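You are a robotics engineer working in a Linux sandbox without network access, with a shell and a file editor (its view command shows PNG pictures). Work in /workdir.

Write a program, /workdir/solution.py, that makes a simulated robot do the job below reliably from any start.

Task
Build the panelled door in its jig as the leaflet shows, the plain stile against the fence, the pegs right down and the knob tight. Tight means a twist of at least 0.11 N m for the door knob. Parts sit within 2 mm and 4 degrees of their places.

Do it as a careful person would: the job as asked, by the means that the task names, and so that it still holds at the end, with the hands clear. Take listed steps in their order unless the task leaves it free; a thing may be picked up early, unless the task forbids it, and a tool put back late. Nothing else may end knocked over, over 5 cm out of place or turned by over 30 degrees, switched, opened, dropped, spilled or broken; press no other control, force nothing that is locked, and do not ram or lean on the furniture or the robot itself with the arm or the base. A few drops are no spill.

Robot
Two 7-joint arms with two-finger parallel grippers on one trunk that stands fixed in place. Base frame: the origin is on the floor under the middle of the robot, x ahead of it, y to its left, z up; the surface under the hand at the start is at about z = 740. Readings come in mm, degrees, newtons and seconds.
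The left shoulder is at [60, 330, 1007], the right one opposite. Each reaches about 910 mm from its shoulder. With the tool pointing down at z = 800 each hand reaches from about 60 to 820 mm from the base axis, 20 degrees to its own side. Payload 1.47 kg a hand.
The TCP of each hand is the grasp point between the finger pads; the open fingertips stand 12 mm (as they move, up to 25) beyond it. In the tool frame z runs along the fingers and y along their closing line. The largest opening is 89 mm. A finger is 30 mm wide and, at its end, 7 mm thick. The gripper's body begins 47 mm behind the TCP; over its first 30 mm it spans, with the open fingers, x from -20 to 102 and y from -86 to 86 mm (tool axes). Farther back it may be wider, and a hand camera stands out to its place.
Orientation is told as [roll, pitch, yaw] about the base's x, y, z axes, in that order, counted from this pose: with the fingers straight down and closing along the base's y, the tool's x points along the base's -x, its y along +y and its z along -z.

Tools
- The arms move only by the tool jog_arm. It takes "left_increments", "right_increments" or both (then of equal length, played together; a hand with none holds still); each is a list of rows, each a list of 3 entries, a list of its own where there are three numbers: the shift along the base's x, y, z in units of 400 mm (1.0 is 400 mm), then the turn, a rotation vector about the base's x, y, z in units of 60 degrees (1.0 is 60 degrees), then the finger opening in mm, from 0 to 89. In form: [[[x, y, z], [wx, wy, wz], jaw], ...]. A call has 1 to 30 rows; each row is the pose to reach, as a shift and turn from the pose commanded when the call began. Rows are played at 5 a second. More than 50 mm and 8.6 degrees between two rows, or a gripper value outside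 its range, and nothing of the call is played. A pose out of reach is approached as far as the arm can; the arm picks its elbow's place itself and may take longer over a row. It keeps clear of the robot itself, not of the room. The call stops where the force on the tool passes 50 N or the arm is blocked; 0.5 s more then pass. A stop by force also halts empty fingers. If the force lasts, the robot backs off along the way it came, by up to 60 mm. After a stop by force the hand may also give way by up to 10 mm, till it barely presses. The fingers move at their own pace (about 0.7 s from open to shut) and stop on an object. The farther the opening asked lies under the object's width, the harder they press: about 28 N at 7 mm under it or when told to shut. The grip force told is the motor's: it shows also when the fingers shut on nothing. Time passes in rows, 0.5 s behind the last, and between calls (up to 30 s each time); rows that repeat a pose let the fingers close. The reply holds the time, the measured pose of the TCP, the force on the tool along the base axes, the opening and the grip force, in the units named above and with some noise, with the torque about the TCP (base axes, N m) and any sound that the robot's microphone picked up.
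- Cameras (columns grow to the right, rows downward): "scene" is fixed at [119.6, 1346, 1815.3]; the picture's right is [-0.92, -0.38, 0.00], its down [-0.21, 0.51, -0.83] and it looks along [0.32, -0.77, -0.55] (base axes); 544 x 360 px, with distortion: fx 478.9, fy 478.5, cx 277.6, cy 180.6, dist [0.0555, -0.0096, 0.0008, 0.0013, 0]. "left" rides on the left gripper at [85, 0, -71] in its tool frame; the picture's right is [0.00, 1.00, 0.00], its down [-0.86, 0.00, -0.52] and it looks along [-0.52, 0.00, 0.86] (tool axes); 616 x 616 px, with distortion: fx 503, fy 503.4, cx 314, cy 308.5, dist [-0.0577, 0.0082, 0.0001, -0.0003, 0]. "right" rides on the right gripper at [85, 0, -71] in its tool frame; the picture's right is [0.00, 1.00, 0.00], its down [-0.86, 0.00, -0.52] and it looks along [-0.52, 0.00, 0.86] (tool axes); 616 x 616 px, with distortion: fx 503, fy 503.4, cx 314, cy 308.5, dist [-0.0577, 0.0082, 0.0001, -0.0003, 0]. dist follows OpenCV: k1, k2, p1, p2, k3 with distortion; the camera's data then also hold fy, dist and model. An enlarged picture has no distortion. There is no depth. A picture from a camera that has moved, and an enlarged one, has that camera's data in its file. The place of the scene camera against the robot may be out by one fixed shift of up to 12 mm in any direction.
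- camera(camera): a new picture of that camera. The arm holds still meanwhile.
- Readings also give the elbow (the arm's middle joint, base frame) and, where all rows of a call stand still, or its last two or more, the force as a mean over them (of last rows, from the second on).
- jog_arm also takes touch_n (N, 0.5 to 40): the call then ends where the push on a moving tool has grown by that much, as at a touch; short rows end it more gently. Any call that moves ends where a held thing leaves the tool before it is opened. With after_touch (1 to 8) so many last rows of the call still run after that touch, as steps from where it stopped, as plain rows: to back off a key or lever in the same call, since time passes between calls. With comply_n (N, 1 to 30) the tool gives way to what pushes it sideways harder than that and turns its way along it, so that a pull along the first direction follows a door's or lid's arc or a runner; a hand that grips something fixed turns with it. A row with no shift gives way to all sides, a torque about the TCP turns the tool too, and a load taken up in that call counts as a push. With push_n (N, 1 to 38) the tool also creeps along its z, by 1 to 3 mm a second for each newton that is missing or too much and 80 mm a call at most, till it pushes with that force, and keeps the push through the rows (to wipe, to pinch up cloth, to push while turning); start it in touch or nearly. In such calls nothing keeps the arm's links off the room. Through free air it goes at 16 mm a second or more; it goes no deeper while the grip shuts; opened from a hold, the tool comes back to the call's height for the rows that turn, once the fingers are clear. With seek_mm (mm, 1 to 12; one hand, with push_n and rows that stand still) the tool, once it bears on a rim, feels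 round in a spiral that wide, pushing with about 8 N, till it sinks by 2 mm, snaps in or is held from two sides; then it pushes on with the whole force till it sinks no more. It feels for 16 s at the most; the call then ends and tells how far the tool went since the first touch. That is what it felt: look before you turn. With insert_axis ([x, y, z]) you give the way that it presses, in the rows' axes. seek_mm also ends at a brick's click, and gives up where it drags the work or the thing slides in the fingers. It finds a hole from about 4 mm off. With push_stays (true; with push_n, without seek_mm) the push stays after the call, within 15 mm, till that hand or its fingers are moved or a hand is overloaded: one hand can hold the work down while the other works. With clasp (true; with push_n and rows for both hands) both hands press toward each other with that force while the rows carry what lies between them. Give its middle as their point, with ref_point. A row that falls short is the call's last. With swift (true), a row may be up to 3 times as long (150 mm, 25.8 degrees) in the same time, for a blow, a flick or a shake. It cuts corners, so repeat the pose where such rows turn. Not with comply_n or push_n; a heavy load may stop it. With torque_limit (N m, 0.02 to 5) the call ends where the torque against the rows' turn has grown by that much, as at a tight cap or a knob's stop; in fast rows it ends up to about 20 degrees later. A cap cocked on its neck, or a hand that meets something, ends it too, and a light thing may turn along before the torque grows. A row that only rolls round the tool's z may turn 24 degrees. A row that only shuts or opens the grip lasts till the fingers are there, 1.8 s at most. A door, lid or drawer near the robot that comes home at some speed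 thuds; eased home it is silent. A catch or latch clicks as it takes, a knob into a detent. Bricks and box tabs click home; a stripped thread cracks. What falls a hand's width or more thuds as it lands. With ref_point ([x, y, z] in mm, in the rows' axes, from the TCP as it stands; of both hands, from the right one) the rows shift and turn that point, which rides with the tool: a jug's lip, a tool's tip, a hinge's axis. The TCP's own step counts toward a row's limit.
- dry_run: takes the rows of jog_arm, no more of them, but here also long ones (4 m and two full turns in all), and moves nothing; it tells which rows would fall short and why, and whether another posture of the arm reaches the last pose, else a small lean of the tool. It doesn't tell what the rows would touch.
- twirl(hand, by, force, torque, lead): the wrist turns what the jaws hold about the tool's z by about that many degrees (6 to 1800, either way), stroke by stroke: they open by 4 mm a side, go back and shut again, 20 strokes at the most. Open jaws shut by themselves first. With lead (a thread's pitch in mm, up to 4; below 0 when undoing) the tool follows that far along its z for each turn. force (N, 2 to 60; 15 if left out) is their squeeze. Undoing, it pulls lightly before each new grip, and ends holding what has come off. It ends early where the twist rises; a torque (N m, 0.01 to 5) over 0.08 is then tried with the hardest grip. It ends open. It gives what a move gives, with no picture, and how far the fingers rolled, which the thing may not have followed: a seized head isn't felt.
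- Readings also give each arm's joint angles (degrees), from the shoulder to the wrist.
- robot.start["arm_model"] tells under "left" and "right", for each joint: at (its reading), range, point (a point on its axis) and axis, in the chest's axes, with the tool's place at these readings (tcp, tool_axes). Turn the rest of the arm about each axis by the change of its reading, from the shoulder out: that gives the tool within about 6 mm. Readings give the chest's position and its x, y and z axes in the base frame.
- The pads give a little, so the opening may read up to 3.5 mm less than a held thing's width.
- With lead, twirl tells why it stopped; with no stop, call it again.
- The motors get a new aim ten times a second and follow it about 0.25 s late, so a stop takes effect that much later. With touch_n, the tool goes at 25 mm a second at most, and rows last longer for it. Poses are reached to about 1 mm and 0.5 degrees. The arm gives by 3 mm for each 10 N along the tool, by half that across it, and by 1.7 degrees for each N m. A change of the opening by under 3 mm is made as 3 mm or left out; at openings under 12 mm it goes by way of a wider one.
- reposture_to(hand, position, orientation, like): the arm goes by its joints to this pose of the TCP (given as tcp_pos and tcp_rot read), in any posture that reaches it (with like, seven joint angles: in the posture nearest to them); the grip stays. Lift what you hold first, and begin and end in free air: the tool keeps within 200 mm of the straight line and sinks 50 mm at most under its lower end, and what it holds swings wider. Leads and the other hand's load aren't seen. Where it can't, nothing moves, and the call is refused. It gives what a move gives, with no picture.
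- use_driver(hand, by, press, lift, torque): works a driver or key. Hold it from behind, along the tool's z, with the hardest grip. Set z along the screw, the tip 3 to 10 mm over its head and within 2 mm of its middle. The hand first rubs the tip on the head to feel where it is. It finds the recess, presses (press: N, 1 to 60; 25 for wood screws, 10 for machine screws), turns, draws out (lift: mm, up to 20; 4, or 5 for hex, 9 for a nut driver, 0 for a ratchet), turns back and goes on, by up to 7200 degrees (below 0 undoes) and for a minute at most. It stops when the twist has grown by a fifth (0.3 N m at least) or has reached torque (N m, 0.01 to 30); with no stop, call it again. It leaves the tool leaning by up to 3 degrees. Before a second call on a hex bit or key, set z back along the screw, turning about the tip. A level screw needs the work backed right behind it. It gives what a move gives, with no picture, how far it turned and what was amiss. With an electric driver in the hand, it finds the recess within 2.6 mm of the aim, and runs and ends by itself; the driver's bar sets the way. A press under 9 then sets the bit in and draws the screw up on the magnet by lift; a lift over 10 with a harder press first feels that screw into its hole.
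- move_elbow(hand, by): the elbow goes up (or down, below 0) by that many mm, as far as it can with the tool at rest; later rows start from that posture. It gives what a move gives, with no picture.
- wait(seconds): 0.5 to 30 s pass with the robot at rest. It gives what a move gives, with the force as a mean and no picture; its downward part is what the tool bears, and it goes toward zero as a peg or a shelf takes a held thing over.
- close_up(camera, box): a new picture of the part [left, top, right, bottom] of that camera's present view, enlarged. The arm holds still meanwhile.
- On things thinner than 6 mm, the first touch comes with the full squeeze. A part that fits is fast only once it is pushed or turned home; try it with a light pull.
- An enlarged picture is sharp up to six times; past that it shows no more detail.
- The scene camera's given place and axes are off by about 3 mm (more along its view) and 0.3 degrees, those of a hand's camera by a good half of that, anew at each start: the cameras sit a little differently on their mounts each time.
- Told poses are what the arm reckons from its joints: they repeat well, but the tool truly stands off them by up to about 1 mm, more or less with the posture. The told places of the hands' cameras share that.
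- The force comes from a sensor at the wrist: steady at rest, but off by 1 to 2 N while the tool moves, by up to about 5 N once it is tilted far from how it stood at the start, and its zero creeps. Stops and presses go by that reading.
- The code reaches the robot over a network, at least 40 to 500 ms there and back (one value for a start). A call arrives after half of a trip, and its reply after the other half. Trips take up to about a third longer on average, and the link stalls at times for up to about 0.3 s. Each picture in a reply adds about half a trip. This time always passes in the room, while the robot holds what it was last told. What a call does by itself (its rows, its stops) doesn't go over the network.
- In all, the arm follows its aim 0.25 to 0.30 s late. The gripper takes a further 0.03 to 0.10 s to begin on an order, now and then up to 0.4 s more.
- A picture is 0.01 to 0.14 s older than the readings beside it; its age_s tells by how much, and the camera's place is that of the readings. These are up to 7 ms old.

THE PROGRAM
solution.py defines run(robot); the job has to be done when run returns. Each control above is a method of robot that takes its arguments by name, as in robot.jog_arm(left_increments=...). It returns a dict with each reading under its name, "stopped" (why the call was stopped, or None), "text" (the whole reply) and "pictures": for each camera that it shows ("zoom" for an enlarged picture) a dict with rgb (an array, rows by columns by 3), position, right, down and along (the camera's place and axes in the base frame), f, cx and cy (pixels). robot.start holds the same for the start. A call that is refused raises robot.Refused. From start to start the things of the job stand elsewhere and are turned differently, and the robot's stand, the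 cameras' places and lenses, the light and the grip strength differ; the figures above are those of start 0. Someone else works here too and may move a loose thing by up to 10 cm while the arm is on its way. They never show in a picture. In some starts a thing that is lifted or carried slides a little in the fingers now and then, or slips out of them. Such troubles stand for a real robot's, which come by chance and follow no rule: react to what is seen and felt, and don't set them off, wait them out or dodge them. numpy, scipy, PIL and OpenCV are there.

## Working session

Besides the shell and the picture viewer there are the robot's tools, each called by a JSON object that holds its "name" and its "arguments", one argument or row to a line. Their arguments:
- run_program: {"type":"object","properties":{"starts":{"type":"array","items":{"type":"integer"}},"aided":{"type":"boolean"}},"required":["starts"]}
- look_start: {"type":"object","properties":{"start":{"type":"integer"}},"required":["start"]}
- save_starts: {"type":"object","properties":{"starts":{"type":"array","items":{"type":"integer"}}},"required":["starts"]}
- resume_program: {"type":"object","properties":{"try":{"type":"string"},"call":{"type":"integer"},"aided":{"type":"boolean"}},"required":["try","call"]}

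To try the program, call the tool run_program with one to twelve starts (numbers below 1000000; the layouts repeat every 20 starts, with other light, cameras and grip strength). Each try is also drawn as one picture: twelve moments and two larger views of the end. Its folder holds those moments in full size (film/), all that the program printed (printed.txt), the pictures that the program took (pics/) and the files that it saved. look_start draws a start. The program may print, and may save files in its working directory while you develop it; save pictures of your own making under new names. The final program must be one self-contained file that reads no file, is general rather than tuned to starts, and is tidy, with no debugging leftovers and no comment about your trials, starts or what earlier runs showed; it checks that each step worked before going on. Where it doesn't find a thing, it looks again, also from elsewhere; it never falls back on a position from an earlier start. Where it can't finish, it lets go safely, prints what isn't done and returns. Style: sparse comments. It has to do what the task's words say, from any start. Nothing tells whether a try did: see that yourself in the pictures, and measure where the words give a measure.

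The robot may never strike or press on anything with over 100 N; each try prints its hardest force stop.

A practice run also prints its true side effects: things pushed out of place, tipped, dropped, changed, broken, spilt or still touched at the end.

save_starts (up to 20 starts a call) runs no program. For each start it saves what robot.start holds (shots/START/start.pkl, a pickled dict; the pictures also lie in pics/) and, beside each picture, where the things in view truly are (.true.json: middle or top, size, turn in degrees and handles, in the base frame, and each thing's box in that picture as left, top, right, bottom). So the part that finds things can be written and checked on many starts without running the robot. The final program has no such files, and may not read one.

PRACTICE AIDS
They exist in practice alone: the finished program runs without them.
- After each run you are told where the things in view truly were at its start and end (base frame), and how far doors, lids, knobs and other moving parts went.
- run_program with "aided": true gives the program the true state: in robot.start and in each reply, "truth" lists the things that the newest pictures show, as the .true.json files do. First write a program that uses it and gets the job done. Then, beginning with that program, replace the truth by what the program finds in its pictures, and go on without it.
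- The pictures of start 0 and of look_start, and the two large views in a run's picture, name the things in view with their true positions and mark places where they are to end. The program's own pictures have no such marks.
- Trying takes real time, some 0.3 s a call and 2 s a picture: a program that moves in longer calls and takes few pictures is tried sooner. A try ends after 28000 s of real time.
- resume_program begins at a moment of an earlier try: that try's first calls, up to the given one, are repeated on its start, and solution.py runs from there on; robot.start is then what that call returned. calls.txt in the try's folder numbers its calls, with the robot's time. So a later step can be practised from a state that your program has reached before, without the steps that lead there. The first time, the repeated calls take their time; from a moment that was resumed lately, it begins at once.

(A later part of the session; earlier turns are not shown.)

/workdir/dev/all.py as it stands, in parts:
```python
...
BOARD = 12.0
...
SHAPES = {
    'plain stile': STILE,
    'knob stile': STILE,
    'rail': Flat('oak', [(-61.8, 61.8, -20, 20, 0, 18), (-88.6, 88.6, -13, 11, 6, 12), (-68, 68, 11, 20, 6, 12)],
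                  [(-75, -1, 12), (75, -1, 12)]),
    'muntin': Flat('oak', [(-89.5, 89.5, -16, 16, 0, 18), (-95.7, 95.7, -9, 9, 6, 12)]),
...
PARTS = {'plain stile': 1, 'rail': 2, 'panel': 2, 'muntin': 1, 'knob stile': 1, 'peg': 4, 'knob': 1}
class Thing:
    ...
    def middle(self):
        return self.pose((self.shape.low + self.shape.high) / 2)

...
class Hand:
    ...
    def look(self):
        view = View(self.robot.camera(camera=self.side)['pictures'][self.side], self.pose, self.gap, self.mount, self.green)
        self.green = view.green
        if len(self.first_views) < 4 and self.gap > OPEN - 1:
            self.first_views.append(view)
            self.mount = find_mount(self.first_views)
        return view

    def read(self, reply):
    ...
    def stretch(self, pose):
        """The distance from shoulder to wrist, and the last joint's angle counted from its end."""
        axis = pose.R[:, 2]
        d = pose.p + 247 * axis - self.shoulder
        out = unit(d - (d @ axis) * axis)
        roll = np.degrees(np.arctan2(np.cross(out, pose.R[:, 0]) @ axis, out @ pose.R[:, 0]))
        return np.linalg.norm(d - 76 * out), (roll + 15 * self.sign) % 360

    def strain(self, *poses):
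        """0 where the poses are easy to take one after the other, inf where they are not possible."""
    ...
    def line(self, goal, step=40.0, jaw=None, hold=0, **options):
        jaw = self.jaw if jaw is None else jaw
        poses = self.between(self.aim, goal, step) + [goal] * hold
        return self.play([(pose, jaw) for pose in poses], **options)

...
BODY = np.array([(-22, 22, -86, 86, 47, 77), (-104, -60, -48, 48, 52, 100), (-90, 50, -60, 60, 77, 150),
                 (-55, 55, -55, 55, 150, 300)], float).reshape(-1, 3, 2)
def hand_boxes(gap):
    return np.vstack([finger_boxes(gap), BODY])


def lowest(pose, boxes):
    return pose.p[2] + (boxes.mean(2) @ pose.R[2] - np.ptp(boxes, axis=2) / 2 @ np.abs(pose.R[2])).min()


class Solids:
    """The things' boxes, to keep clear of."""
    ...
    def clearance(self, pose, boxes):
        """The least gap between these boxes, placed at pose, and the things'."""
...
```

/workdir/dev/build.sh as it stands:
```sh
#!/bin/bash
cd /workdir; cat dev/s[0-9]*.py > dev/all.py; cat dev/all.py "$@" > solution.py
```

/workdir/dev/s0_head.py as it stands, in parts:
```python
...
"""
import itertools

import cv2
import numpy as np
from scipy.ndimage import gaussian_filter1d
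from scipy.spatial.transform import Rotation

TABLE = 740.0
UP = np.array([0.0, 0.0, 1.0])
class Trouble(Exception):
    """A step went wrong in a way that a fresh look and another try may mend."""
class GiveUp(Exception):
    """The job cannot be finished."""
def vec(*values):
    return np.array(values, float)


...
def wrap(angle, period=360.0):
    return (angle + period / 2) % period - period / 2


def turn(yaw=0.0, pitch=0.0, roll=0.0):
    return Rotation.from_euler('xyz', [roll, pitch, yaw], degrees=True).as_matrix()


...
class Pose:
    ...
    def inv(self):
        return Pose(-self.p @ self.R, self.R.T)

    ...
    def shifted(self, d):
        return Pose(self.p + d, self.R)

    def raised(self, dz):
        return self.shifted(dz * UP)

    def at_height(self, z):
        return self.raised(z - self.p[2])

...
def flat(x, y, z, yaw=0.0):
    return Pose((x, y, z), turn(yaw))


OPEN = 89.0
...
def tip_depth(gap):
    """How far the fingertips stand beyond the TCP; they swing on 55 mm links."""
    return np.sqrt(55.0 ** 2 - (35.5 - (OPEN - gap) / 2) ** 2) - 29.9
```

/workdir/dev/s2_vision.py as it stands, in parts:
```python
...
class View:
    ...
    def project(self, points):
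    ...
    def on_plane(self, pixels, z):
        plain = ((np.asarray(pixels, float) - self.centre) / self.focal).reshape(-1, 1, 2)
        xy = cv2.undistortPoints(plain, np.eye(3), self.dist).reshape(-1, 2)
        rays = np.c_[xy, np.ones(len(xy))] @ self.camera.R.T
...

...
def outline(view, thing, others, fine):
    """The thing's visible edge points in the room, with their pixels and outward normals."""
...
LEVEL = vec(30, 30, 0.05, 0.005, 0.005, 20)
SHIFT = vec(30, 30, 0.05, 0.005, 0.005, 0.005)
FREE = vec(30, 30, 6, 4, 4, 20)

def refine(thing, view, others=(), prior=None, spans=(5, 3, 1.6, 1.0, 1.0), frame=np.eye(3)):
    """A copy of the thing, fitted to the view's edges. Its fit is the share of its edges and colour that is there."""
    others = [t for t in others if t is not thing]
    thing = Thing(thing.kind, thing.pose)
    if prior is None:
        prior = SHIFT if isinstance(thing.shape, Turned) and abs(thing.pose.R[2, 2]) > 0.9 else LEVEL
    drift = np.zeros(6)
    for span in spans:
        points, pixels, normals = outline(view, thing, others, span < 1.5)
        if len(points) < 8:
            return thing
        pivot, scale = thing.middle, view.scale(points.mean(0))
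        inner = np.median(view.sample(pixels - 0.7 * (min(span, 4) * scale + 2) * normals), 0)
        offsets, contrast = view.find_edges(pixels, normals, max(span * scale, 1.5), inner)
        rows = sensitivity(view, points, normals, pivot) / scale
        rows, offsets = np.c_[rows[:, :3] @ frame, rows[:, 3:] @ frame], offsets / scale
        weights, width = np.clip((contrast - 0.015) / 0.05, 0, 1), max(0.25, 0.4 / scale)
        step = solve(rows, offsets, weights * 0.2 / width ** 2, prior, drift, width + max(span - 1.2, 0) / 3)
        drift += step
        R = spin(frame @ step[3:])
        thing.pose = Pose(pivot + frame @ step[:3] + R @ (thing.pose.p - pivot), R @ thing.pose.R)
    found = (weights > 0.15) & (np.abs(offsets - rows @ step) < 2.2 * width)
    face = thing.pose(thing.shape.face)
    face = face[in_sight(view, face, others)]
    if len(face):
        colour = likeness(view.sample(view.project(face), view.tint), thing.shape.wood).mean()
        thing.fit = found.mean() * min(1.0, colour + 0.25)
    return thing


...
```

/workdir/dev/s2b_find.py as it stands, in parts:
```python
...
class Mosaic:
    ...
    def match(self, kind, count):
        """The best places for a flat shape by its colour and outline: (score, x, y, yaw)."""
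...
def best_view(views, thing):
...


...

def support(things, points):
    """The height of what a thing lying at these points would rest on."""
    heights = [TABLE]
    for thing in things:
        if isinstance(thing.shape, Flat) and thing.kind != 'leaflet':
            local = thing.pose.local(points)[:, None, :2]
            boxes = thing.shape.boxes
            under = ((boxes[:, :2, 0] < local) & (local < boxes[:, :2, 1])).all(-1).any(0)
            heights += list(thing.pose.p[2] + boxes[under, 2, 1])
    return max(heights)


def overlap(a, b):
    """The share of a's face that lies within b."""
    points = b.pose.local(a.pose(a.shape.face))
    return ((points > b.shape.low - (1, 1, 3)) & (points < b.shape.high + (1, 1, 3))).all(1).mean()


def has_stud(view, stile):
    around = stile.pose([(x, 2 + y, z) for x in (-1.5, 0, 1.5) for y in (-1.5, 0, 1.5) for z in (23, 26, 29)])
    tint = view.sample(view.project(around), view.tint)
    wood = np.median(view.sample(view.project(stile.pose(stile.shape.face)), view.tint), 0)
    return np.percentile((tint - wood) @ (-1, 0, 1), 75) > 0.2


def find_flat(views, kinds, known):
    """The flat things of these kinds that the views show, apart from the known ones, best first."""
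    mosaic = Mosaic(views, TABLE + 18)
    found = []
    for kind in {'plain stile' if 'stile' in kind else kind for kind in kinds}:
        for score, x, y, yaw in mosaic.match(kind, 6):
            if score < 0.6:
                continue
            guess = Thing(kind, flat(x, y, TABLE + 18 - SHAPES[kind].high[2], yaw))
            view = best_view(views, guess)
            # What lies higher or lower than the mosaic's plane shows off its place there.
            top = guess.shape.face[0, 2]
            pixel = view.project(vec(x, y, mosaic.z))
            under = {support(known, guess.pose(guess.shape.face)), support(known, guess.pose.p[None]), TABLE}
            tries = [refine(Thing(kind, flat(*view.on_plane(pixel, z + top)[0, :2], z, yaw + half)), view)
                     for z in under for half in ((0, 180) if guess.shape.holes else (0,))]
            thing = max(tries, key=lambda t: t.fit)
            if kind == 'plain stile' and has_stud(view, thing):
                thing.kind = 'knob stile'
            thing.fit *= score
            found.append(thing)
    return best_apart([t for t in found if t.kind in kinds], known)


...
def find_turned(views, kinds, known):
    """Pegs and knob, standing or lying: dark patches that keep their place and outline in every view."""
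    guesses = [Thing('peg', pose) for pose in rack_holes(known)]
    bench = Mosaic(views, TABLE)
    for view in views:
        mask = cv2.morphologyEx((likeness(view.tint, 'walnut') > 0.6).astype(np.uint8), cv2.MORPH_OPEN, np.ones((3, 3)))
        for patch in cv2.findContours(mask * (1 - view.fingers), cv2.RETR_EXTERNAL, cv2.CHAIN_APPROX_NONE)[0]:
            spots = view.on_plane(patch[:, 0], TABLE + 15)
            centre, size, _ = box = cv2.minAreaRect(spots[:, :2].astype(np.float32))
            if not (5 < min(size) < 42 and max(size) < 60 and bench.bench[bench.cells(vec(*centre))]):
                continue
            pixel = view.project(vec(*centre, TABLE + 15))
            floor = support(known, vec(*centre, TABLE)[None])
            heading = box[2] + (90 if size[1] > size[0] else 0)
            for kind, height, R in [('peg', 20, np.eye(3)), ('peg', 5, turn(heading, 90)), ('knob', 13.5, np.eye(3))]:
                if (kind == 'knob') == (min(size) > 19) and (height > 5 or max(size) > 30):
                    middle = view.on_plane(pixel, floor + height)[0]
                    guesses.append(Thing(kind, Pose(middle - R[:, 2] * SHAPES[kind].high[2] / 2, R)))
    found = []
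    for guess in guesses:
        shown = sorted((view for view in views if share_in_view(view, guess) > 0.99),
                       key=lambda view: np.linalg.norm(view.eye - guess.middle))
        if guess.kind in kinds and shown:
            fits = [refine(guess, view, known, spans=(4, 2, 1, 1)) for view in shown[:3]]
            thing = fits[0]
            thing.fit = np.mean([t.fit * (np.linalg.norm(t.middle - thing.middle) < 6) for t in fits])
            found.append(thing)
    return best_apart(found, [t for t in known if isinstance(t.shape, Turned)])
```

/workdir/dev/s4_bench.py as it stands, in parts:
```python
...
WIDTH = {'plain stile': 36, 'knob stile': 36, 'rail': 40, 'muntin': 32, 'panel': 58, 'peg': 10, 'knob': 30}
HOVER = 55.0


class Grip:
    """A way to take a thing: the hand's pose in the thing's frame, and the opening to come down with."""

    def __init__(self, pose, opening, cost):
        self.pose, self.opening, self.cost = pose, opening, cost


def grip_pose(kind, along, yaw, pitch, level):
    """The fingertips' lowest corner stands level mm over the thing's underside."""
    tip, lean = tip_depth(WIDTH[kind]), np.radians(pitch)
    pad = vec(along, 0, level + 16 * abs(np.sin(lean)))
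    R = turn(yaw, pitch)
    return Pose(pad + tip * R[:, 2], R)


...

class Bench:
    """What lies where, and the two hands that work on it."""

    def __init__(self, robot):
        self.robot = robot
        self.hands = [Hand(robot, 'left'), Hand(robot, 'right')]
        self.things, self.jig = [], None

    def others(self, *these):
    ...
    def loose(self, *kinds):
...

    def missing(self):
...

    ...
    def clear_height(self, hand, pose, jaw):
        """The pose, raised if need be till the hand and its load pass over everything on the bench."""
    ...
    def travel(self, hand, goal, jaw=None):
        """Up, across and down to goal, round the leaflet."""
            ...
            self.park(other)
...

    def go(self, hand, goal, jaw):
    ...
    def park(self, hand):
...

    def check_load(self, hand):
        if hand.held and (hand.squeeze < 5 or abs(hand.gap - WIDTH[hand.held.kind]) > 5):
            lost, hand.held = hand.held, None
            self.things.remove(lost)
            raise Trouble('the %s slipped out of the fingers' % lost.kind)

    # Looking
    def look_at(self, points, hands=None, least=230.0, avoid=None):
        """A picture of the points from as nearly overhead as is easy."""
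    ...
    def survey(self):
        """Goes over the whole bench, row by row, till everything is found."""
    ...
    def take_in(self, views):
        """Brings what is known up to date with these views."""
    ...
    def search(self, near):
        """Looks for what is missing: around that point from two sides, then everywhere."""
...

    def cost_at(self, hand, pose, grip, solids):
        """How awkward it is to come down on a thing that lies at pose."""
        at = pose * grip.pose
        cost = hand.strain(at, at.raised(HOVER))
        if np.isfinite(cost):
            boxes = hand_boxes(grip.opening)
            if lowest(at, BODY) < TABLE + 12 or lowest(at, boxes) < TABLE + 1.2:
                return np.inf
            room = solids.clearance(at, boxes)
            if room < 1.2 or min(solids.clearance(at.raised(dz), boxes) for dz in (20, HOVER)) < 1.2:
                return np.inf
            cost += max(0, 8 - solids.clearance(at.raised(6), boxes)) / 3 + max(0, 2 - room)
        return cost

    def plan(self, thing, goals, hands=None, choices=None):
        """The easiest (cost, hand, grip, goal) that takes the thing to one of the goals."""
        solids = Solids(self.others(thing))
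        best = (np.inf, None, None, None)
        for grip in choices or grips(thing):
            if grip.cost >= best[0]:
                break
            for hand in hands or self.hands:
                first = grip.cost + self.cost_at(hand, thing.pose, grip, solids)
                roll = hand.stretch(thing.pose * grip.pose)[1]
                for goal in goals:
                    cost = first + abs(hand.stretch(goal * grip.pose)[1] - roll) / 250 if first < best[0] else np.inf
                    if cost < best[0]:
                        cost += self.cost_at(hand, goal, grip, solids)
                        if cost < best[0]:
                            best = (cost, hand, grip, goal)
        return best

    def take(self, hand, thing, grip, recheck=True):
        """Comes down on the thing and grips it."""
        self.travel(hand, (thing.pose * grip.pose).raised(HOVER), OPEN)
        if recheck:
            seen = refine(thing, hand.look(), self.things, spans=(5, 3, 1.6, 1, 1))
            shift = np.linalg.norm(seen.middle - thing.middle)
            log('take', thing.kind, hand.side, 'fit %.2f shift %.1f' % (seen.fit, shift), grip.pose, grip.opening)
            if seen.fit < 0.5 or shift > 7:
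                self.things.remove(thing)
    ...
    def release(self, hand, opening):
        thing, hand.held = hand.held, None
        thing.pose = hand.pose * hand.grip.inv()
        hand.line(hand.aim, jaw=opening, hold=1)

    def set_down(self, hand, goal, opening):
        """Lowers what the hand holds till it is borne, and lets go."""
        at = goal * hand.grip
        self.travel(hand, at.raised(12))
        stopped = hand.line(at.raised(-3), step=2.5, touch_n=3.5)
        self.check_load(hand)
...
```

View /workdir/tmp/a.png

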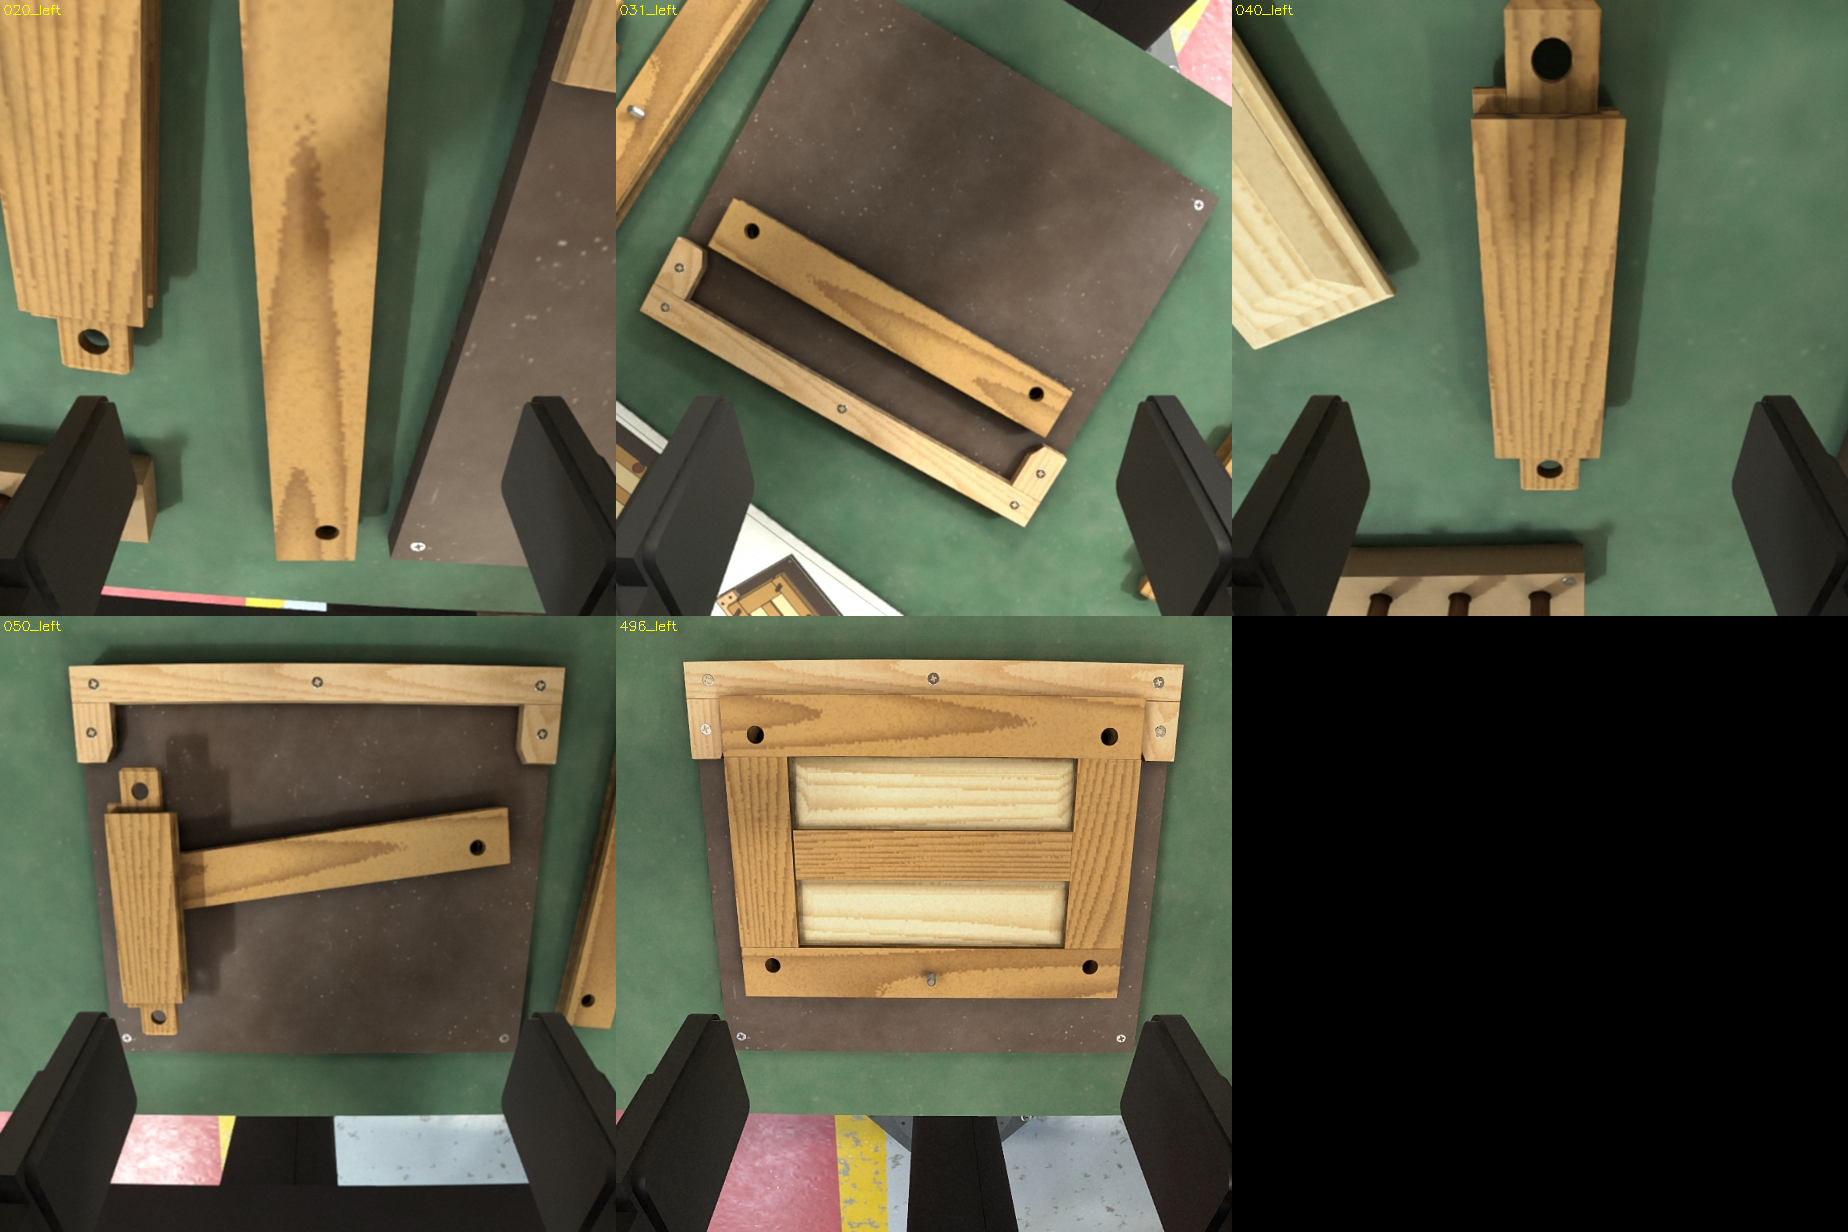

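```bash
cd /workdir; python3 - <<'E'
s=open('dev/s2b_find.py').read()
i=s.index('def support'); j=s.index('def overlap')
s=s[:i]+'''def support(things, points):
    """For each point, the height of the highest surface over or under it."""
    heights = np.full(len(points), TABLE)
    for thing in things:
        if isinstance(thing.shape, Flat) and thing.kind != 'leaflet':
            local = thing.pose.local(np.c_[points[:, :2], np.full(len(points), thing.middle[2])])
            for box in thing.shape.boxes:
                over = ((box[:2, 0] < local[:, :2]) & (local[:, :2] < box[:2, 1])).all(1)
                heights[over] = np.maximum(heights[over], thing.pose(local[over] * (1, 1, 0) + box[2, 1] * UP)[:, 2])
    return heights


def resting(kind, x, y, yaw, things):
    """The poses that a flat part may have here: level on one of the surfaces, or leaning across them."""
    under = np.vstack([[(a, b, box[2, 0]) for a in np.linspace(*box[0] + (2, -2), 25) for b in np.linspace(*box[1] + (2, -2), 5)]
                       for box in SHAPES[kind].boxes])
    heights = support(things, flat(x, y, 0, yaw)(under))
    levels = {round(z, 1) for z in heights if np.mean(np.abs(heights - z) < 0.5) > 0.4}
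    poses = [flat(x, y, z, yaw) for z in levels]
    if np.ptp(heights) > 2:
        z, rise, roll = linprog((1, 0, 0), -np.c_[np.ones(len(under)), under[:, :2]], under[:, 2] - heights,
                                bounds=[(None, None), (-0.4, 0.4), (-0.6, 0.6)]).x
        poses.append(Pose((x, y, z), turn(yaw, -np.degrees(np.arctan(rise)), np.degrees(np.arctan(roll)))))
    return poses


'''+s[j:]
s=s.replace('''def overlap(a, b):
    """The share of a's face that lies within b."""
    points = b.pose.local(a.pose(a.shape.face))
    return ((points > b.shape.low - (1, 1, 3)) & (points < b.shape.high + (1, 1, 3))).all(1).mean()
''','''def overlap(a, b, slack=(1, 1, 3)):
    """The share of a's face that lies within b."""
    points = b.pose.local(a.pose(a.shape.face))
    return ((points > b.shape.low - slack) & (points < b.shape.high + slack)).all(1).mean()
''')
i=s.index('        for score, x, y, yaw in mosaic.match(kind, 6)'); j=s.index("            thing = max(tries")
s=s[:i]+'''        for score, x, y, yaw in mosaic.match(kind, 6 + len(known)):
            guess = Thing(kind, flat(x, y, mosaic.z - SHAPES[kind].face[0, 2], yaw))
            if score < 0.55 or any(overlap(guess, t, (8, 8, 30)) > 0.85 for t in known if t.kind in PARTS):
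                continue
            view, tries = best_view(views, guess), []
            for pose in resting(kind, x, y, yaw, known):
                # What lies higher or lower than the mosaic's plane shows off its place there.
                top = pose(guess.shape.face.mean(0))
                pose = pose.shifted(view.on_plane(view.project(vec(x, y, mosaic.z)), top[2])[0] - top)
                tries += [refine(Thing(kind, pose * flat(0, 0, 0, half)), view, known)
                          for half in ((0, 180) if guess.shape.holes else (0,))]
'''+s[j:]
s=s.replace("floor = support(known, vec(*centre, TABLE)[None])","floor = support(known, vec(*centre, TABLE)[None])[0]")
open('dev/s2b_find.py','w').write(s)
s=open('dev/s0_head.py').read()
s=s.replace("from scipy.spatial","from scipy.optimize import linprog\nfrom scipy.spatial")
open('dev/s0_head.py','w').write(s)
s=open('dev/s2_vision.py').read()
s=s.replace("""    if prior is None:
        prior = SHIFT if isinstance(thing.shape, Turned) and abs(thing.pose.R[2, 2]) > 0.9 else LEVEL
""","""    if prior is None and isinstance(thing.shape, Turned):
        prior = SHIFT if abs(thing.pose.R[2, 2]) > 0.9 else LEVEL
    elif prior is None:
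        prior = LEVEL if thing.pose.tilt < 0.5 else LEANING
""").replace("FREE = vec(30, 30, 6, 4, 4, 20)","LEANING = vec(30, 30, 1.0, 1.0, 1.0, 20)")
open('dev/s2_vision.py','w').write(s)

s=open('dev/s4_bench.py').read()
i=s.index("def grip_pose"); j=s.index("class Bench")
s=s[:i]+'''def tips_at(point, R, gap):
    """The hand pose, turned as R, that has the middle of the fingertips' ends at this point."""
    return Pose(point + tip_depth(gap) * R[:, 2], R)


def grips(thing):
    """The ways to take a thing, the best first."""
    kind, width, found = thing.kind, WIDTH[thing.kind], []
    if isinstance(thing.shape, Flat):
        reach = int(thing.shape.boxes[0, 0, 1] - 25) // 16 * 16
        levels = (2, 5, 7.5) if kind == 'panel' else (2.5, 6.5, 10.5, 14)
        for along, yaw, pitch, level in itertools.product(range(-reach, reach + 1, 16), (0, 180), (0, 10, -10, 20, -20), levels):
            pose = tips_at(vec(along, 0, level + 16 * abs(np.sin(np.radians(pitch)))), turn(yaw, pitch), width)
            found.append((pose, (along / 55) ** 2 + abs(pitch) / 10 + (level / 7) ** 2))
    elif thing.pose.tilt < 20:
        for yaw, pitch, level in itertools.product(range(0, 360, 15), (0, 12, -12), (25, 30) if kind == 'peg' else (13,)):
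            found.append((tips_at(vec(0, 0, level), turn(yaw, pitch), width), abs(pitch) / 4 + level / 5))
    else:
        # What lies is taken with a leaning hand, which can then lean the other way to stand it up.
        spot = thing.pose(vec(0, 0, 20))
        floor = lowest(thing.pose, thing.shape.boxes)
        for half, lean in itertools.product((0, 180), (0, 35, -35, 45, -45, 55, -55)):
            R = turn(thing.pose.yaw + half, lean)
            if kind == 'peg':
                corner = vec(*spot[:2], floor + 1.6) + 5 * np.sign(lean) * turn(thing.pose.yaw + half)[:, 0]
                tips = corner - 16 * np.sign(lean) * R[:, 0]
            else:
                tips = spot - 8 * R[:, 2]
                tips[2] = max(tips[2], floor + 1.6 + 16 * abs(R[2, 0]))
            found.append((thing.pose.inv() * tips_at(tips, R, width), abs(lean) / 30))
    return sorted((Grip(pose, width + play, cost + price) for pose, cost in found for play, price in ((12, 0), (6, 1))),
                  key=lambda grip: grip.cost)


def upright(kind, point):
    """The poses of a peg or knob that stands on this point."""
    poses = [flat(*point, yaw) for yaw in range(0, 360, 30)]
    return poses + [pose * Pose((0, 0, 40), turn(0, 180)) for pose in poses if kind == 'peg']


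'''+s[j:]
i=s.index("    def cost_at")
s=s[:i]+'''    def cost_at(self, hand, pose, grip, solids):
        """How awkward it is to come down on a thing that lies at pose."""
        at = pose * grip.pose
        cost = hand.strain(at, at.raised(HOVER)) if at.tilt < 62 else np.inf
        if np.isfinite(cost):
            boxes = hand_boxes(grip.opening)
            if lowest(at, BODY) < TABLE + 12 or lowest(at, boxes) < TABLE + 1.2:
                return np.inf
            room = solids.clearance(at, boxes)
            if room < 1.2 or min(solids.clearance(at.raised(dz), boxes) for dz in (20, HOVER)) < 1.2:
                return np.inf
            cost += max(0, 8 - solids.clearance(at.raised(6), boxes)) / 3 + max(0, 2 - room) + (at.tilt / 45) ** 2
        return cost

    def plan(self, thing, goals, hands=None):
        """The easiest way to take the thing to one of the goals."""
        solids = Solids(self.others(thing))
        best = Plan(np.inf, None, thing, None, None)
        for grip in grips(thing):
            if grip.cost >= best.cost:
                break
            for hand in hands or self.hands:
                first = grip.cost + self.cost_at(hand, thing.pose, grip, solids)
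                roll = hand.stretch(thing.pose * grip.pose)[1]
                for goal in goals:
                    cost = first + abs(hand.stretch(goal * grip.pose)[1] - roll) / 250 if first < best.cost else np.inf
                    if cost < best.cost:
                        cost += self.cost_at(hand, goal, grip, solids)
                        if cost < best.cost:
                            best = Plan(cost, hand, thing, grip, goal)
        return best

    def free_spots(self, thing, near):
        """Level places with room to spare for the thing, the nearest to that point first."""
        others = self.others(thing)
        spots = self.jig.pose([(x, y, 0) for x in range(-222, 0, 20) for y in range(-480, 481, 20)])
        round_one = isinstance(thing.shape, Turned)
        (x0, y0, _), (x1, y1, _) = thing.shape.low - 16, thing.shape.high + 16
        ground = np.array(list(itertools.product(np.linspace(x0, x1, 5 if round_one else 24), np.linspace(y0, y1, 6), [0])))
        solids = Solids([t for t in others if t is not self.jig])
        for spot in sorted(spots, key=lambda spot: np.linalg.norm(spot[:2] - near[:2])):
            for yaw in (0,) if round_one else (0, 90):
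                pose = flat(*spot, self.jig.pose.yaw + yaw)
                heights = support(others, pose(ground))
                pose = pose.at_height(heights[0])
                if (np.ptp(heights) < 1 and self.jig.pose.local(pose(ground))[:, 0].min() > -275
                        and solids.clearance(pose, thing.shape.boxes) > 18):
                    yield upright(thing.kind, pose.p) if round_one else [pose, pose * flat(0, 0, 0, 180)]

    def pass_on(self, thing, goals):
        """Puts the thing where it can be taken to one of the goals."""
        start, plans = thing.pose, []
        for near in (vec(self.jig.pose.p[0] - 222, 0), (start.p + goals[0].p) / 2, start.p):
            for spot in itertools.islice(self.free_spots(thing, near), 0, 12, 4):
                first = self.plan(thing, spot)
                if first.hand:
                    thing.pose = first.goal
                    plans.append((first.cost + self.plan(thing, goals).cost, first))
                    thing.pose = start
        cost, plan = min(plans, key=lambda pair: pair[0], default=(np.inf, None))
        if not np.isfinite(cost):
            raise Trouble('there is no way to take the %s' % thing.kind)
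        self.carry(plan)

    def carry(self, plan):
        self.take(plan)
        self.set_down(plan.hand, plan.goal, plan.grip.opening)

    def take(self, plan, along=()):
        """Comes down on the thing and grips it. What the closer look corrects goes for the things along, too."""
        hand, thing, grip = plan.hand, plan.thing, plan.grip
        self.travel(hand, (thing.pose * grip.pose).raised(HOVER), OPEN)
        seen = refine(thing, hand.look(), self.things)
        shift = seen.middle - thing.middle
        log('take', thing, hand.side, 'fit %.2f' % seen.fit, shift, grip.pose, grip.opening, '%.1f' % plan.cost)
        if seen.fit < 0.5 or np.linalg.norm(shift) > (3 if along else 7):
            self.lose(thing, 'is not where it was')
        thing.pose = seen.pose
        for other in along:
            other.pose = other.pose.shifted(shift * (1, 1, 0))
        at = thing.pose * grip.pose
        hand.line(at.raised(38), jaw=grip.opening, hold=2)
        if hand.line(at, step=5.0, touch_n=4.0) and hand.pose.p[2] > at.p[2] + 1.5:
            log('came down', hand.pose, at)
            self.lose(thing, 'was in the way of the fingers')
        hand.line(hand.aim, jaw=max(WIDTH[thing.kind] - 10, 0))
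        hand.held = thing
        self.check_load(hand)
        # The fingers have centred it between them.
        seat = hand.pose.inv() * thing.pose
        hand.grip = Pose(seat.p * (1, 0, 1), grip.pose.R.T).inv()

    def release(self, hand, opening):
        thing, hand.held = hand.held, None
        thing.pose = hand.pose * hand.grip.inv()
        hand.line(hand.aim, jaw=opening, hold=1)

    def set_down(self, hand, goal, opening):
        """Lowers what the hand holds till it is borne, and lets go."""
        at = goal * hand.grip
        self.travel(hand, at.raised(12))
        stopped = hand.line(at.raised(-4), step=2.5, touch_n=3.5)
        self.check_load(hand)
        log('set', hand.held.kind, stopped and stopped[:12], np.round(hand.pose.p - at.p, 1), hand.force)
        thing = hand.held
        self.release(hand, opening)
        thing.pose = Pose(goal.p + (hand.pose.p - at.p) * (1, 1, 0), goal.R)
        if thing.kind == 'peg':
            thing.pose = flat(*thing.middle - 20 * UP)

    def let_go(self):
        """Puts down whatever is held, and lifts the hands."""
        for hand in self.hands:
            if hand.held:
                thing = hand.held
                hand.line(hand.aim.raised(-np.clip(hand.pose.p[2] - TABLE, 0, 300)), step=5.0, touch_n=4.0)
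                self.release(hand, WIDTH[thing.kind] + 10)
            elif hand.jaw < hand.gap:
                hand.line(hand.aim, jaw=hand.gap + 6)
            hand.line(self.clear_height(hand, hand.aim, hand.jaw), step=15.0)


'''
s=s.replace('''class Grip:
    """A way to take a thing: the hand's pose in the thing's frame, and the opening to come down with."""

    def __init__(self, pose, opening, cost):
        self.pose, self.opening, self.cost = pose, opening, cost
''','''# A grip is the hand's pose in the thing's frame, and the opening to come down with.
Grip = namedtuple('Grip', 'pose opening cost')
Plan = namedtuple('Plan', 'cost hand thing grip goal')
''').replace("HOVER = 55.0\n\n\n","HOVER = 55.0\n\n")
s=s.replace("""            lost, hand.held = hand.held, None
            self.things.remove(lost)
            raise Trouble('the %s slipped out of the fingers' % lost.kind)
""","""            thing, hand.held = hand.held, None
            thing.pose = Pose(hand.pose.p, thing.pose.R)
            self.lose(thing, 'is no longer between the fingers')

    def lose(self, thing, how):
        self.things.remove(thing)
        self.last_seen = thing.pose.p
        raise Trouble('the %s %s' % (thing.kind, how))
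""").replace("self.things, self.jig = [], None","self.things, self.jig, self.last_seen = [], None, None")
open('dev/s4_bench.py','w').write(s)
s=open('dev/s0_head.py').read()
s=s.replace("import itertools\n","import itertools\nfrom collections import Counter, namedtuple\n")
open('dev/s0_head.py','w').write(s)
E
cat > dev/s5_door.py <<'E'
# ---------------------------------------------------------------- the door

# In the leaflet's order: the kind of part and its place (x, y, yaw) in the jig. A flat part is set down
# at x = start, slid in the fingers up to x = held_to, and pushed from there.
Step = namedtuple('Step', 'kind x y yaw start held_to', defaults=(0, None, None))
PLAIN_STILE = Step('plain stile', -18, 0, -90, -62, -56)
RAILS = [Step('rail', -98, 110, 0, -131, -98), Step('rail', -98, -110, 180, -131, -98)]
INFILL = [Step('panel', -59, 0, 90, -222, -160), Step('muntin', -98, 0, 90, -210, -150), Step('panel', -137, 0, 90, -222, -167)]
KNOB_STILE = Step('knob stile', -178, 0, 90, -212, -207)
FRAME = [PLAIN_STILE, *RAILS, *INFILL, KNOB_STILE]
PEGS = [Step('peg', x, y) for x in (-23, -173) for y in (-109, 109)]
KNOB = Step('knob', -180, 0)
KNOB_TORQUE = 0.2


class Door(Bench):

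    def __init__(self, robot):
        super().__init__(robot)
        self.done = {}

    def errors(self, part, step):
        """How far the part lies ahead of its place, to the left of it, and turned from it."""
        local = self.jig.pose.inv() * part.pose
        return local.p[0] - step.x, local.p[1] - step.y, wrap(local.yaw - step.yaw, 180 if step in INFILL else 360)

    def in_lane(self, part, step):
        ahead, aside, askew = self.errors(part, step)
        return (step.start - step.x - 110 < ahead < 3 and abs(aside) < 7 and abs(askew) < 4
                and part.pose.tilt < 1 and abs(part.pose.p[2] - TABLE - BOARD) < 2 and self.jig.pose.local(part.pose.p)[0] > -235)

    def is_home(self, part, step, slack=0.0):
        ahead, aside, askew = self.errors(part, step)
        return self.in_lane(part, step) and ahead > -1.0 - slack and abs(aside) < 2.5 + slack and abs(askew) < 1.5 + slack

    def fixed(self):
        return [self.jig, *self.done.values()]

    def look_at_jig(self):
        """Measures the jig and the parts on it in one picture."""
        view = self.look_at(self.jig.pose([(x, y, 12) for x in (15, -100, -190, -235) for y in (-140, 0, 140)
                                           if x > -200 or not y]), least=280)
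        seen = refine(self.jig, view, self.things)
        if seen.fit < 0.4:
            raise Trouble('the jig is not to be seen')
        move = seen.pose * self.jig.pose.inv()
        for thing in self.things:
            if thing is self.jig or self.on_jig(thing):
                thing.pose = move * thing.pose
        for step, part in list(self.done.items()):
            if step in FRAME and len(outline(view, part, self.others(part), False)[0]) > 25:
                seen = refine(part, view, self.things, spans=(3, 1.6, 1, 1))
                log('   built', seen.kind, np.array(self.errors(seen, step)), '%.2f' % seen.fit)
                part.pose = seen.pose if seen.fit > 0.4 else part.pose
                if seen.fit < 0.25 or not self.is_home(part, step, slack=0.7):
                    self.done.pop(step).built = False
        self.take_in([view])
        return view

    def on_jig(self, thing, margin=0.0):
        x, y, _ = self.jig.pose.local(thing.pose(thing.shape.face)).T
        return ((-248 - margin < x) & (x < 22) & (np.abs(y) < 155)).any()

    def fetch(self, kind, goals):
        """A plan that takes one of the loose parts to a goal; or, having put one where such a plan begins, None."""
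        parts = self.loose(kind)
        parts = [part for part in parts if self.on_jig(part)] or parts
        plan = min((self.plan(part, goals) for part in parts), key=lambda plan: plan.cost)
        if plan.hand:
            return plan
        parts.sort(key=lambda part: np.linalg.norm(part.pose.p - goals[0].p) - 300 * (self.plan(part, [part.pose]).hand is not None))
        log('pass on', parts[0])
        self.pass_on(parts[0], goals)
        return None

    # The frame

    def advance_part(self, step):
        part = next((part for part in self.loose(step.kind) if self.in_lane(part, step)), None)
        if part is None:
            goals = [self.jig.pose * flat(step.start, step.y, 0, step.yaw + half) for half in (0, 180)[:1 + (step in INFILL)]]
            plan = self.fetch(step.kind, goals)
            if plan:
                self.carry(plan)
        elif self.is_home(part, step):
            log('HOME', step.kind, np.array(self.errors(part, step)))
            part.built, self.done[step] = True, part
            return
        else:
            ahead, aside, askew = self.errors(part, step)
            side = self.lane(step)
            log('lane', step.kind, np.array([ahead, aside, askew]), '%.1f' % side)
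            crooked = abs(step.y + aside - side) > 0.8
            if step in RAILS or step.x + ahead < step.held_to - 2 and (step in INFILL or crooked):
                self.slide(part, step, side)
            if step not in RAILS:
                self.push(part, step)
        self.look_at_jig()

    def lane(self, step):
        """The y at which the part meets those that are already in."""
        if step is PLAIN_STILE:
            return 0.0
        stile = self.jig.pose.local(self.done[PLAIN_STILE].pose.p)[1]
        if step in RAILS:
            return stile + step.y
        ends = np.mean([self.jig.pose.local(self.done[rail].pose(vec(-70 if rail.y > 0 else 70, 0, 0)))[1] for rail in RAILS])
        return ends if step in INFILL else np.clip(0, ends - 0.8, ends + 0.8)

    def slide(self, part, step, side):
        """Grips the part where it lies and slides it toward the fence, feeling past corners that catch."""
        local = self.jig.pose.inv() * part.pose
        yaw = local.yaw - self.errors(part, step)[2]
        plan = self.plan(part, [part.pose])
        if not plan.hand:
            raise Trouble('there is no way to grip the %s' % part.kind)
        hand = plan.hand
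        self.take(plan, along=self.fixed())

        def at(x, y):
            return self.jig.pose * flat(x, y, -0.5, yaw) * hand.grip

        def reached():
            return self.jig.pose.local((hand.pose * hand.grip.inv()).p)[0]

        end = step.held_to + (3 if step in RAILS else 0)
        hand.line(at(local.p[0] - 2, side), step=2.0, touch_n=10.0)
        for attempt in range(5):
            idle = hand.moment[2]
            hand.line(at(end, side), step=3.0, touch_n=16.0 if step in RAILS else 8.0)
            self.check_load(hand)
            x = reached()
            if x > step.held_to - 2.5:
                break
            hand.line(at(x + 3.5, side), step=2.0)
            arm = hand.pose.p - (hand.pose * hand.grip.inv()).p
            twist = hand.moment[2] - idle + np.cross(arm, hand.force)[2] / 1000
            sideways = hand.force @ self.jig.pose.R[:, 1]
            log('  caught', '%.1f %.1f' % (x, reached()), hand.force, '%.2f' % twist)
            hand.line(at(x - 4, side), step=2.0)
            if step in INFILL and abs(twist) > 0.1:
                side -= 1.0 * np.sign(twist)
            elif step in RAILS and abs(sideways) > 1.5:
                side += 1.0 * np.sign(sideways)
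            else:
                side += (1.3, -2.6, 3.9, -5.2, 2.6)[attempt]
            hand.line(at(x - 4, side), step=2.0)
        log('slid', part.kind, '%.1f' % reached(), hand.force)
        hand.line(Pose(hand.pose.p, hand.aim.R))
        self.release(hand, plan.grip.opening)
        local = self.jig.pose.inv() * part.pose
        part.pose = self.jig.pose * flat(*local.p[:2], 0, yaw)
        if local.p[0] < step.held_to - 3:
            raise Trouble('the %s does not slide in' % part.kind)

    def push(self, part, step):
        """Pushes the part home with both fingers, wide apart, so that it stays square."""
        half = WIDTH[part.kind] / 2
        rear = self.jig.pose.local(part.pose([(x, y, 0) for x in (-55, 55) for y in (-half, half)]))[:, 0].min()
        # The panels and the muntin have play in their grooves, so only the first of them is pushed to a stop.
        firm = step not in INFILL[1:]

        def behind(x, yaw, pitch):
            R = turn(0, -pitch) @ turn(yaw)
            return self.jig.pose * tips_at(vec(x, 0, 2) + 14.8 * (2 * R[2, 0] * np.sign(R[2, 0]) * UP - turn(0, -pitch)[:, 0]), R, OPEN)

        solids, options = Solids(self.others(part)), []
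        for hand, yaw, pitch in itertools.product(self.hands, (0, 180), (0, 8, 16)):
            first, last = behind(rear - 7, yaw, pitch), behind(step.x - half + 9 * firm, yaw, pitch)
            room = min(solids.clearance(pose, hand_boxes(OPEN)) for pose in (first, behind(step.x - half - 2, yaw, pitch), first.raised(30)))
            cost = hand.strain(first, last) + pitch / 6 + np.linalg.norm(first.p - hand.aim.p) / 800
            options.append((cost if room > 1.2 else np.inf, len(options), hand, first, last))
        cost, _, hand, first, last = min(options)
        if not np.isfinite(cost):
            raise Trouble('there is no way to push the %s' % part.kind)
        self.travel(hand, first.raised(24), OPEN)
        if hand.line(first, step=5.0, touch_n=4.0) and hand.pose.p[2] > first.p[2] + 2:
            self.lose(part, 'was in the way of the fingers')
        stopped = hand.line(last, step=4.0, touch_n=14.0)
        short = (last.p - hand.pose.p) @ self.jig.pose.R[:, 0] - 9 * firm
        log('pushed', part.kind, hand.side, '%.1f' % short, hand.force, stopped and stopped[:10])
        hand.line(Pose(hand.pose.p - 5 * self.jig.pose.R[:, 0], hand.aim.R), step=3.0)
        local = self.jig.pose.inv() * part.pose
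        part.pose = self.jig.pose * flat(step.x - max(short, 0), local.p[1], 0, local.yaw - self.errors(part, step)[2])

    # Pegs and knob

    def seat(self, step):
        """The stile that takes this peg or the knob, and the point of it on which that comes to stand."""
        stile = self.done[PLAIN_STILE if step.x > -100 else KNOB_STILE]
        points = [vec(0, 2, 18)] if step is KNOB else [vec(x, y, 0) for x, y, _ in stile.shape.holes]
        return stile, min(points, key=lambda point: abs(self.jig.pose.local(stile.pose(point))[1] - step.y))

    def bring(self, step, lift):
        """Takes a peg or the knob, and holds it lift mm over its seat, as a close look shows that."""
        stile, point = self.seat(step)
        goals = upright(step.kind, stile.pose(point))[:12]
        standing = [part for part in self.loose(step.kind) if part.pose.tilt < 20]
        if len(standing) < len(self.loose(step.kind)):
            lying = next(part for part in self.loose(step.kind) if part not in standing)
            if self.on_jig(lying) or not standing:
                self.pass_on(lying, goals)
                return None
        plan = self.fetch(step.kind, goals)
        if plan:
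            hand, thing = plan.hand, plan.thing
            self.take(plan)
            self.travel(hand, (plan.goal * hand.grip).raised(lift + 24))
            view = hand.look()
            thing.pose = hand.pose * hand.grip.inv()
            seen = refine(stile, view, self.things, SHIFT, spans=(3, 1.6, 1, 1))
            held = refine(thing, view, self.things, vec(0.7, 0.05, 4, 0.005, 3, 0.005), frame=hand.pose.R)
            log('over', step.kind, 'stile', seen.pose.p - stile.pose.p, '%.2f' % seen.fit, 'held', hand.pose.R.T @ (held.pose.p - thing.pose.p), '%.1f %.2f' % (held.pose.tilt, held.fit))
            plan = plan._replace(goal=Pose(seen.pose(point), plan.goal.R))
        return plan

    def advance_peg(self, step):
        plan = self.bring(step, 18)
        if not plan:
            return
        hand, peg = plan.hand, plan.thing
        home = plan.goal * hand.grip
        hand.line(home.raised(22), step=6.0, hold=1)
        for dz in (18, 16, 14, 12, 10, 8, 6, 4, 2, 0, -2, -4):
            hand.line(home.raised(dz), step=3)
            log('  in', dz, hand.pose.p - home.p, hand.force)
            if hand.force[2] > 12:
                break
        hand.line(Pose(hand.pose.p, hand.aim.R))
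        self.release(hand, 22)
        peg.built, self.done[step] = True, peg

    def advance_knob(self, step):
        plan = self.bring(step, 12)
        if not plan:
            return
        hand, knob = plan.hand, plan.thing
        home = plan.goal * hand.grip
        hand.line(home.raised(16), step=6.0, hold=1)
        stopped = hand.line(home, step=2.0, touch_n=4.0)
        log('knob on', stopped, hand.pose.p - home.p, hand.force)
        for _ in range(3):
            hand.read(self.robot.twirl(hand=hand.side, by=1800, force=15, torque=KNOB_TORQUE, lead=1.0))
            log(hand.reply['text'], hand.pose.p - home.p)
        hand.aim, hand.jaw, hand.held = hand.pose, hand.gap, None
        knob.built, self.done[step] = True, knob

    def build(self):
        self.survey()
        tries = Counter()
        for _ in range(200):
            step = next((step for step in [*FRAME, *PEGS, KNOB] if step not in self.done), None)
            if step is None:
                break
            tries[step] += 1
            if tries[step] > 12:
                raise GiveUp('the %s will not go in' % step.kind)
            try:
                if self.missing():
                    self.search(self.jig.pose(vec(-110, 0, 0)) if self.last_seen is None else self.last_seen)
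                    if not self.loose(step.kind):
                        raise GiveUp('no %s is to be found' % step.kind)
                (self.advance_part if step in FRAME else self.advance_peg if step in PEGS else self.advance_knob)(step)
            except Trouble as why:
                log('TROUBLE', why)
                self.let_go()
        self.look_at_jig()
        for hand in self.hands:
            self.park(hand)


def run(robot):
    Door(robot).build()
E
cat > tmp/x.py <<'E'


def log(*a):
    print(*a)
np.set_printoptions(suppress=True, precision=1)
E
dev/build.sh tmp/x.py; python3 -c "import solution"
```

```text
(no output)
```

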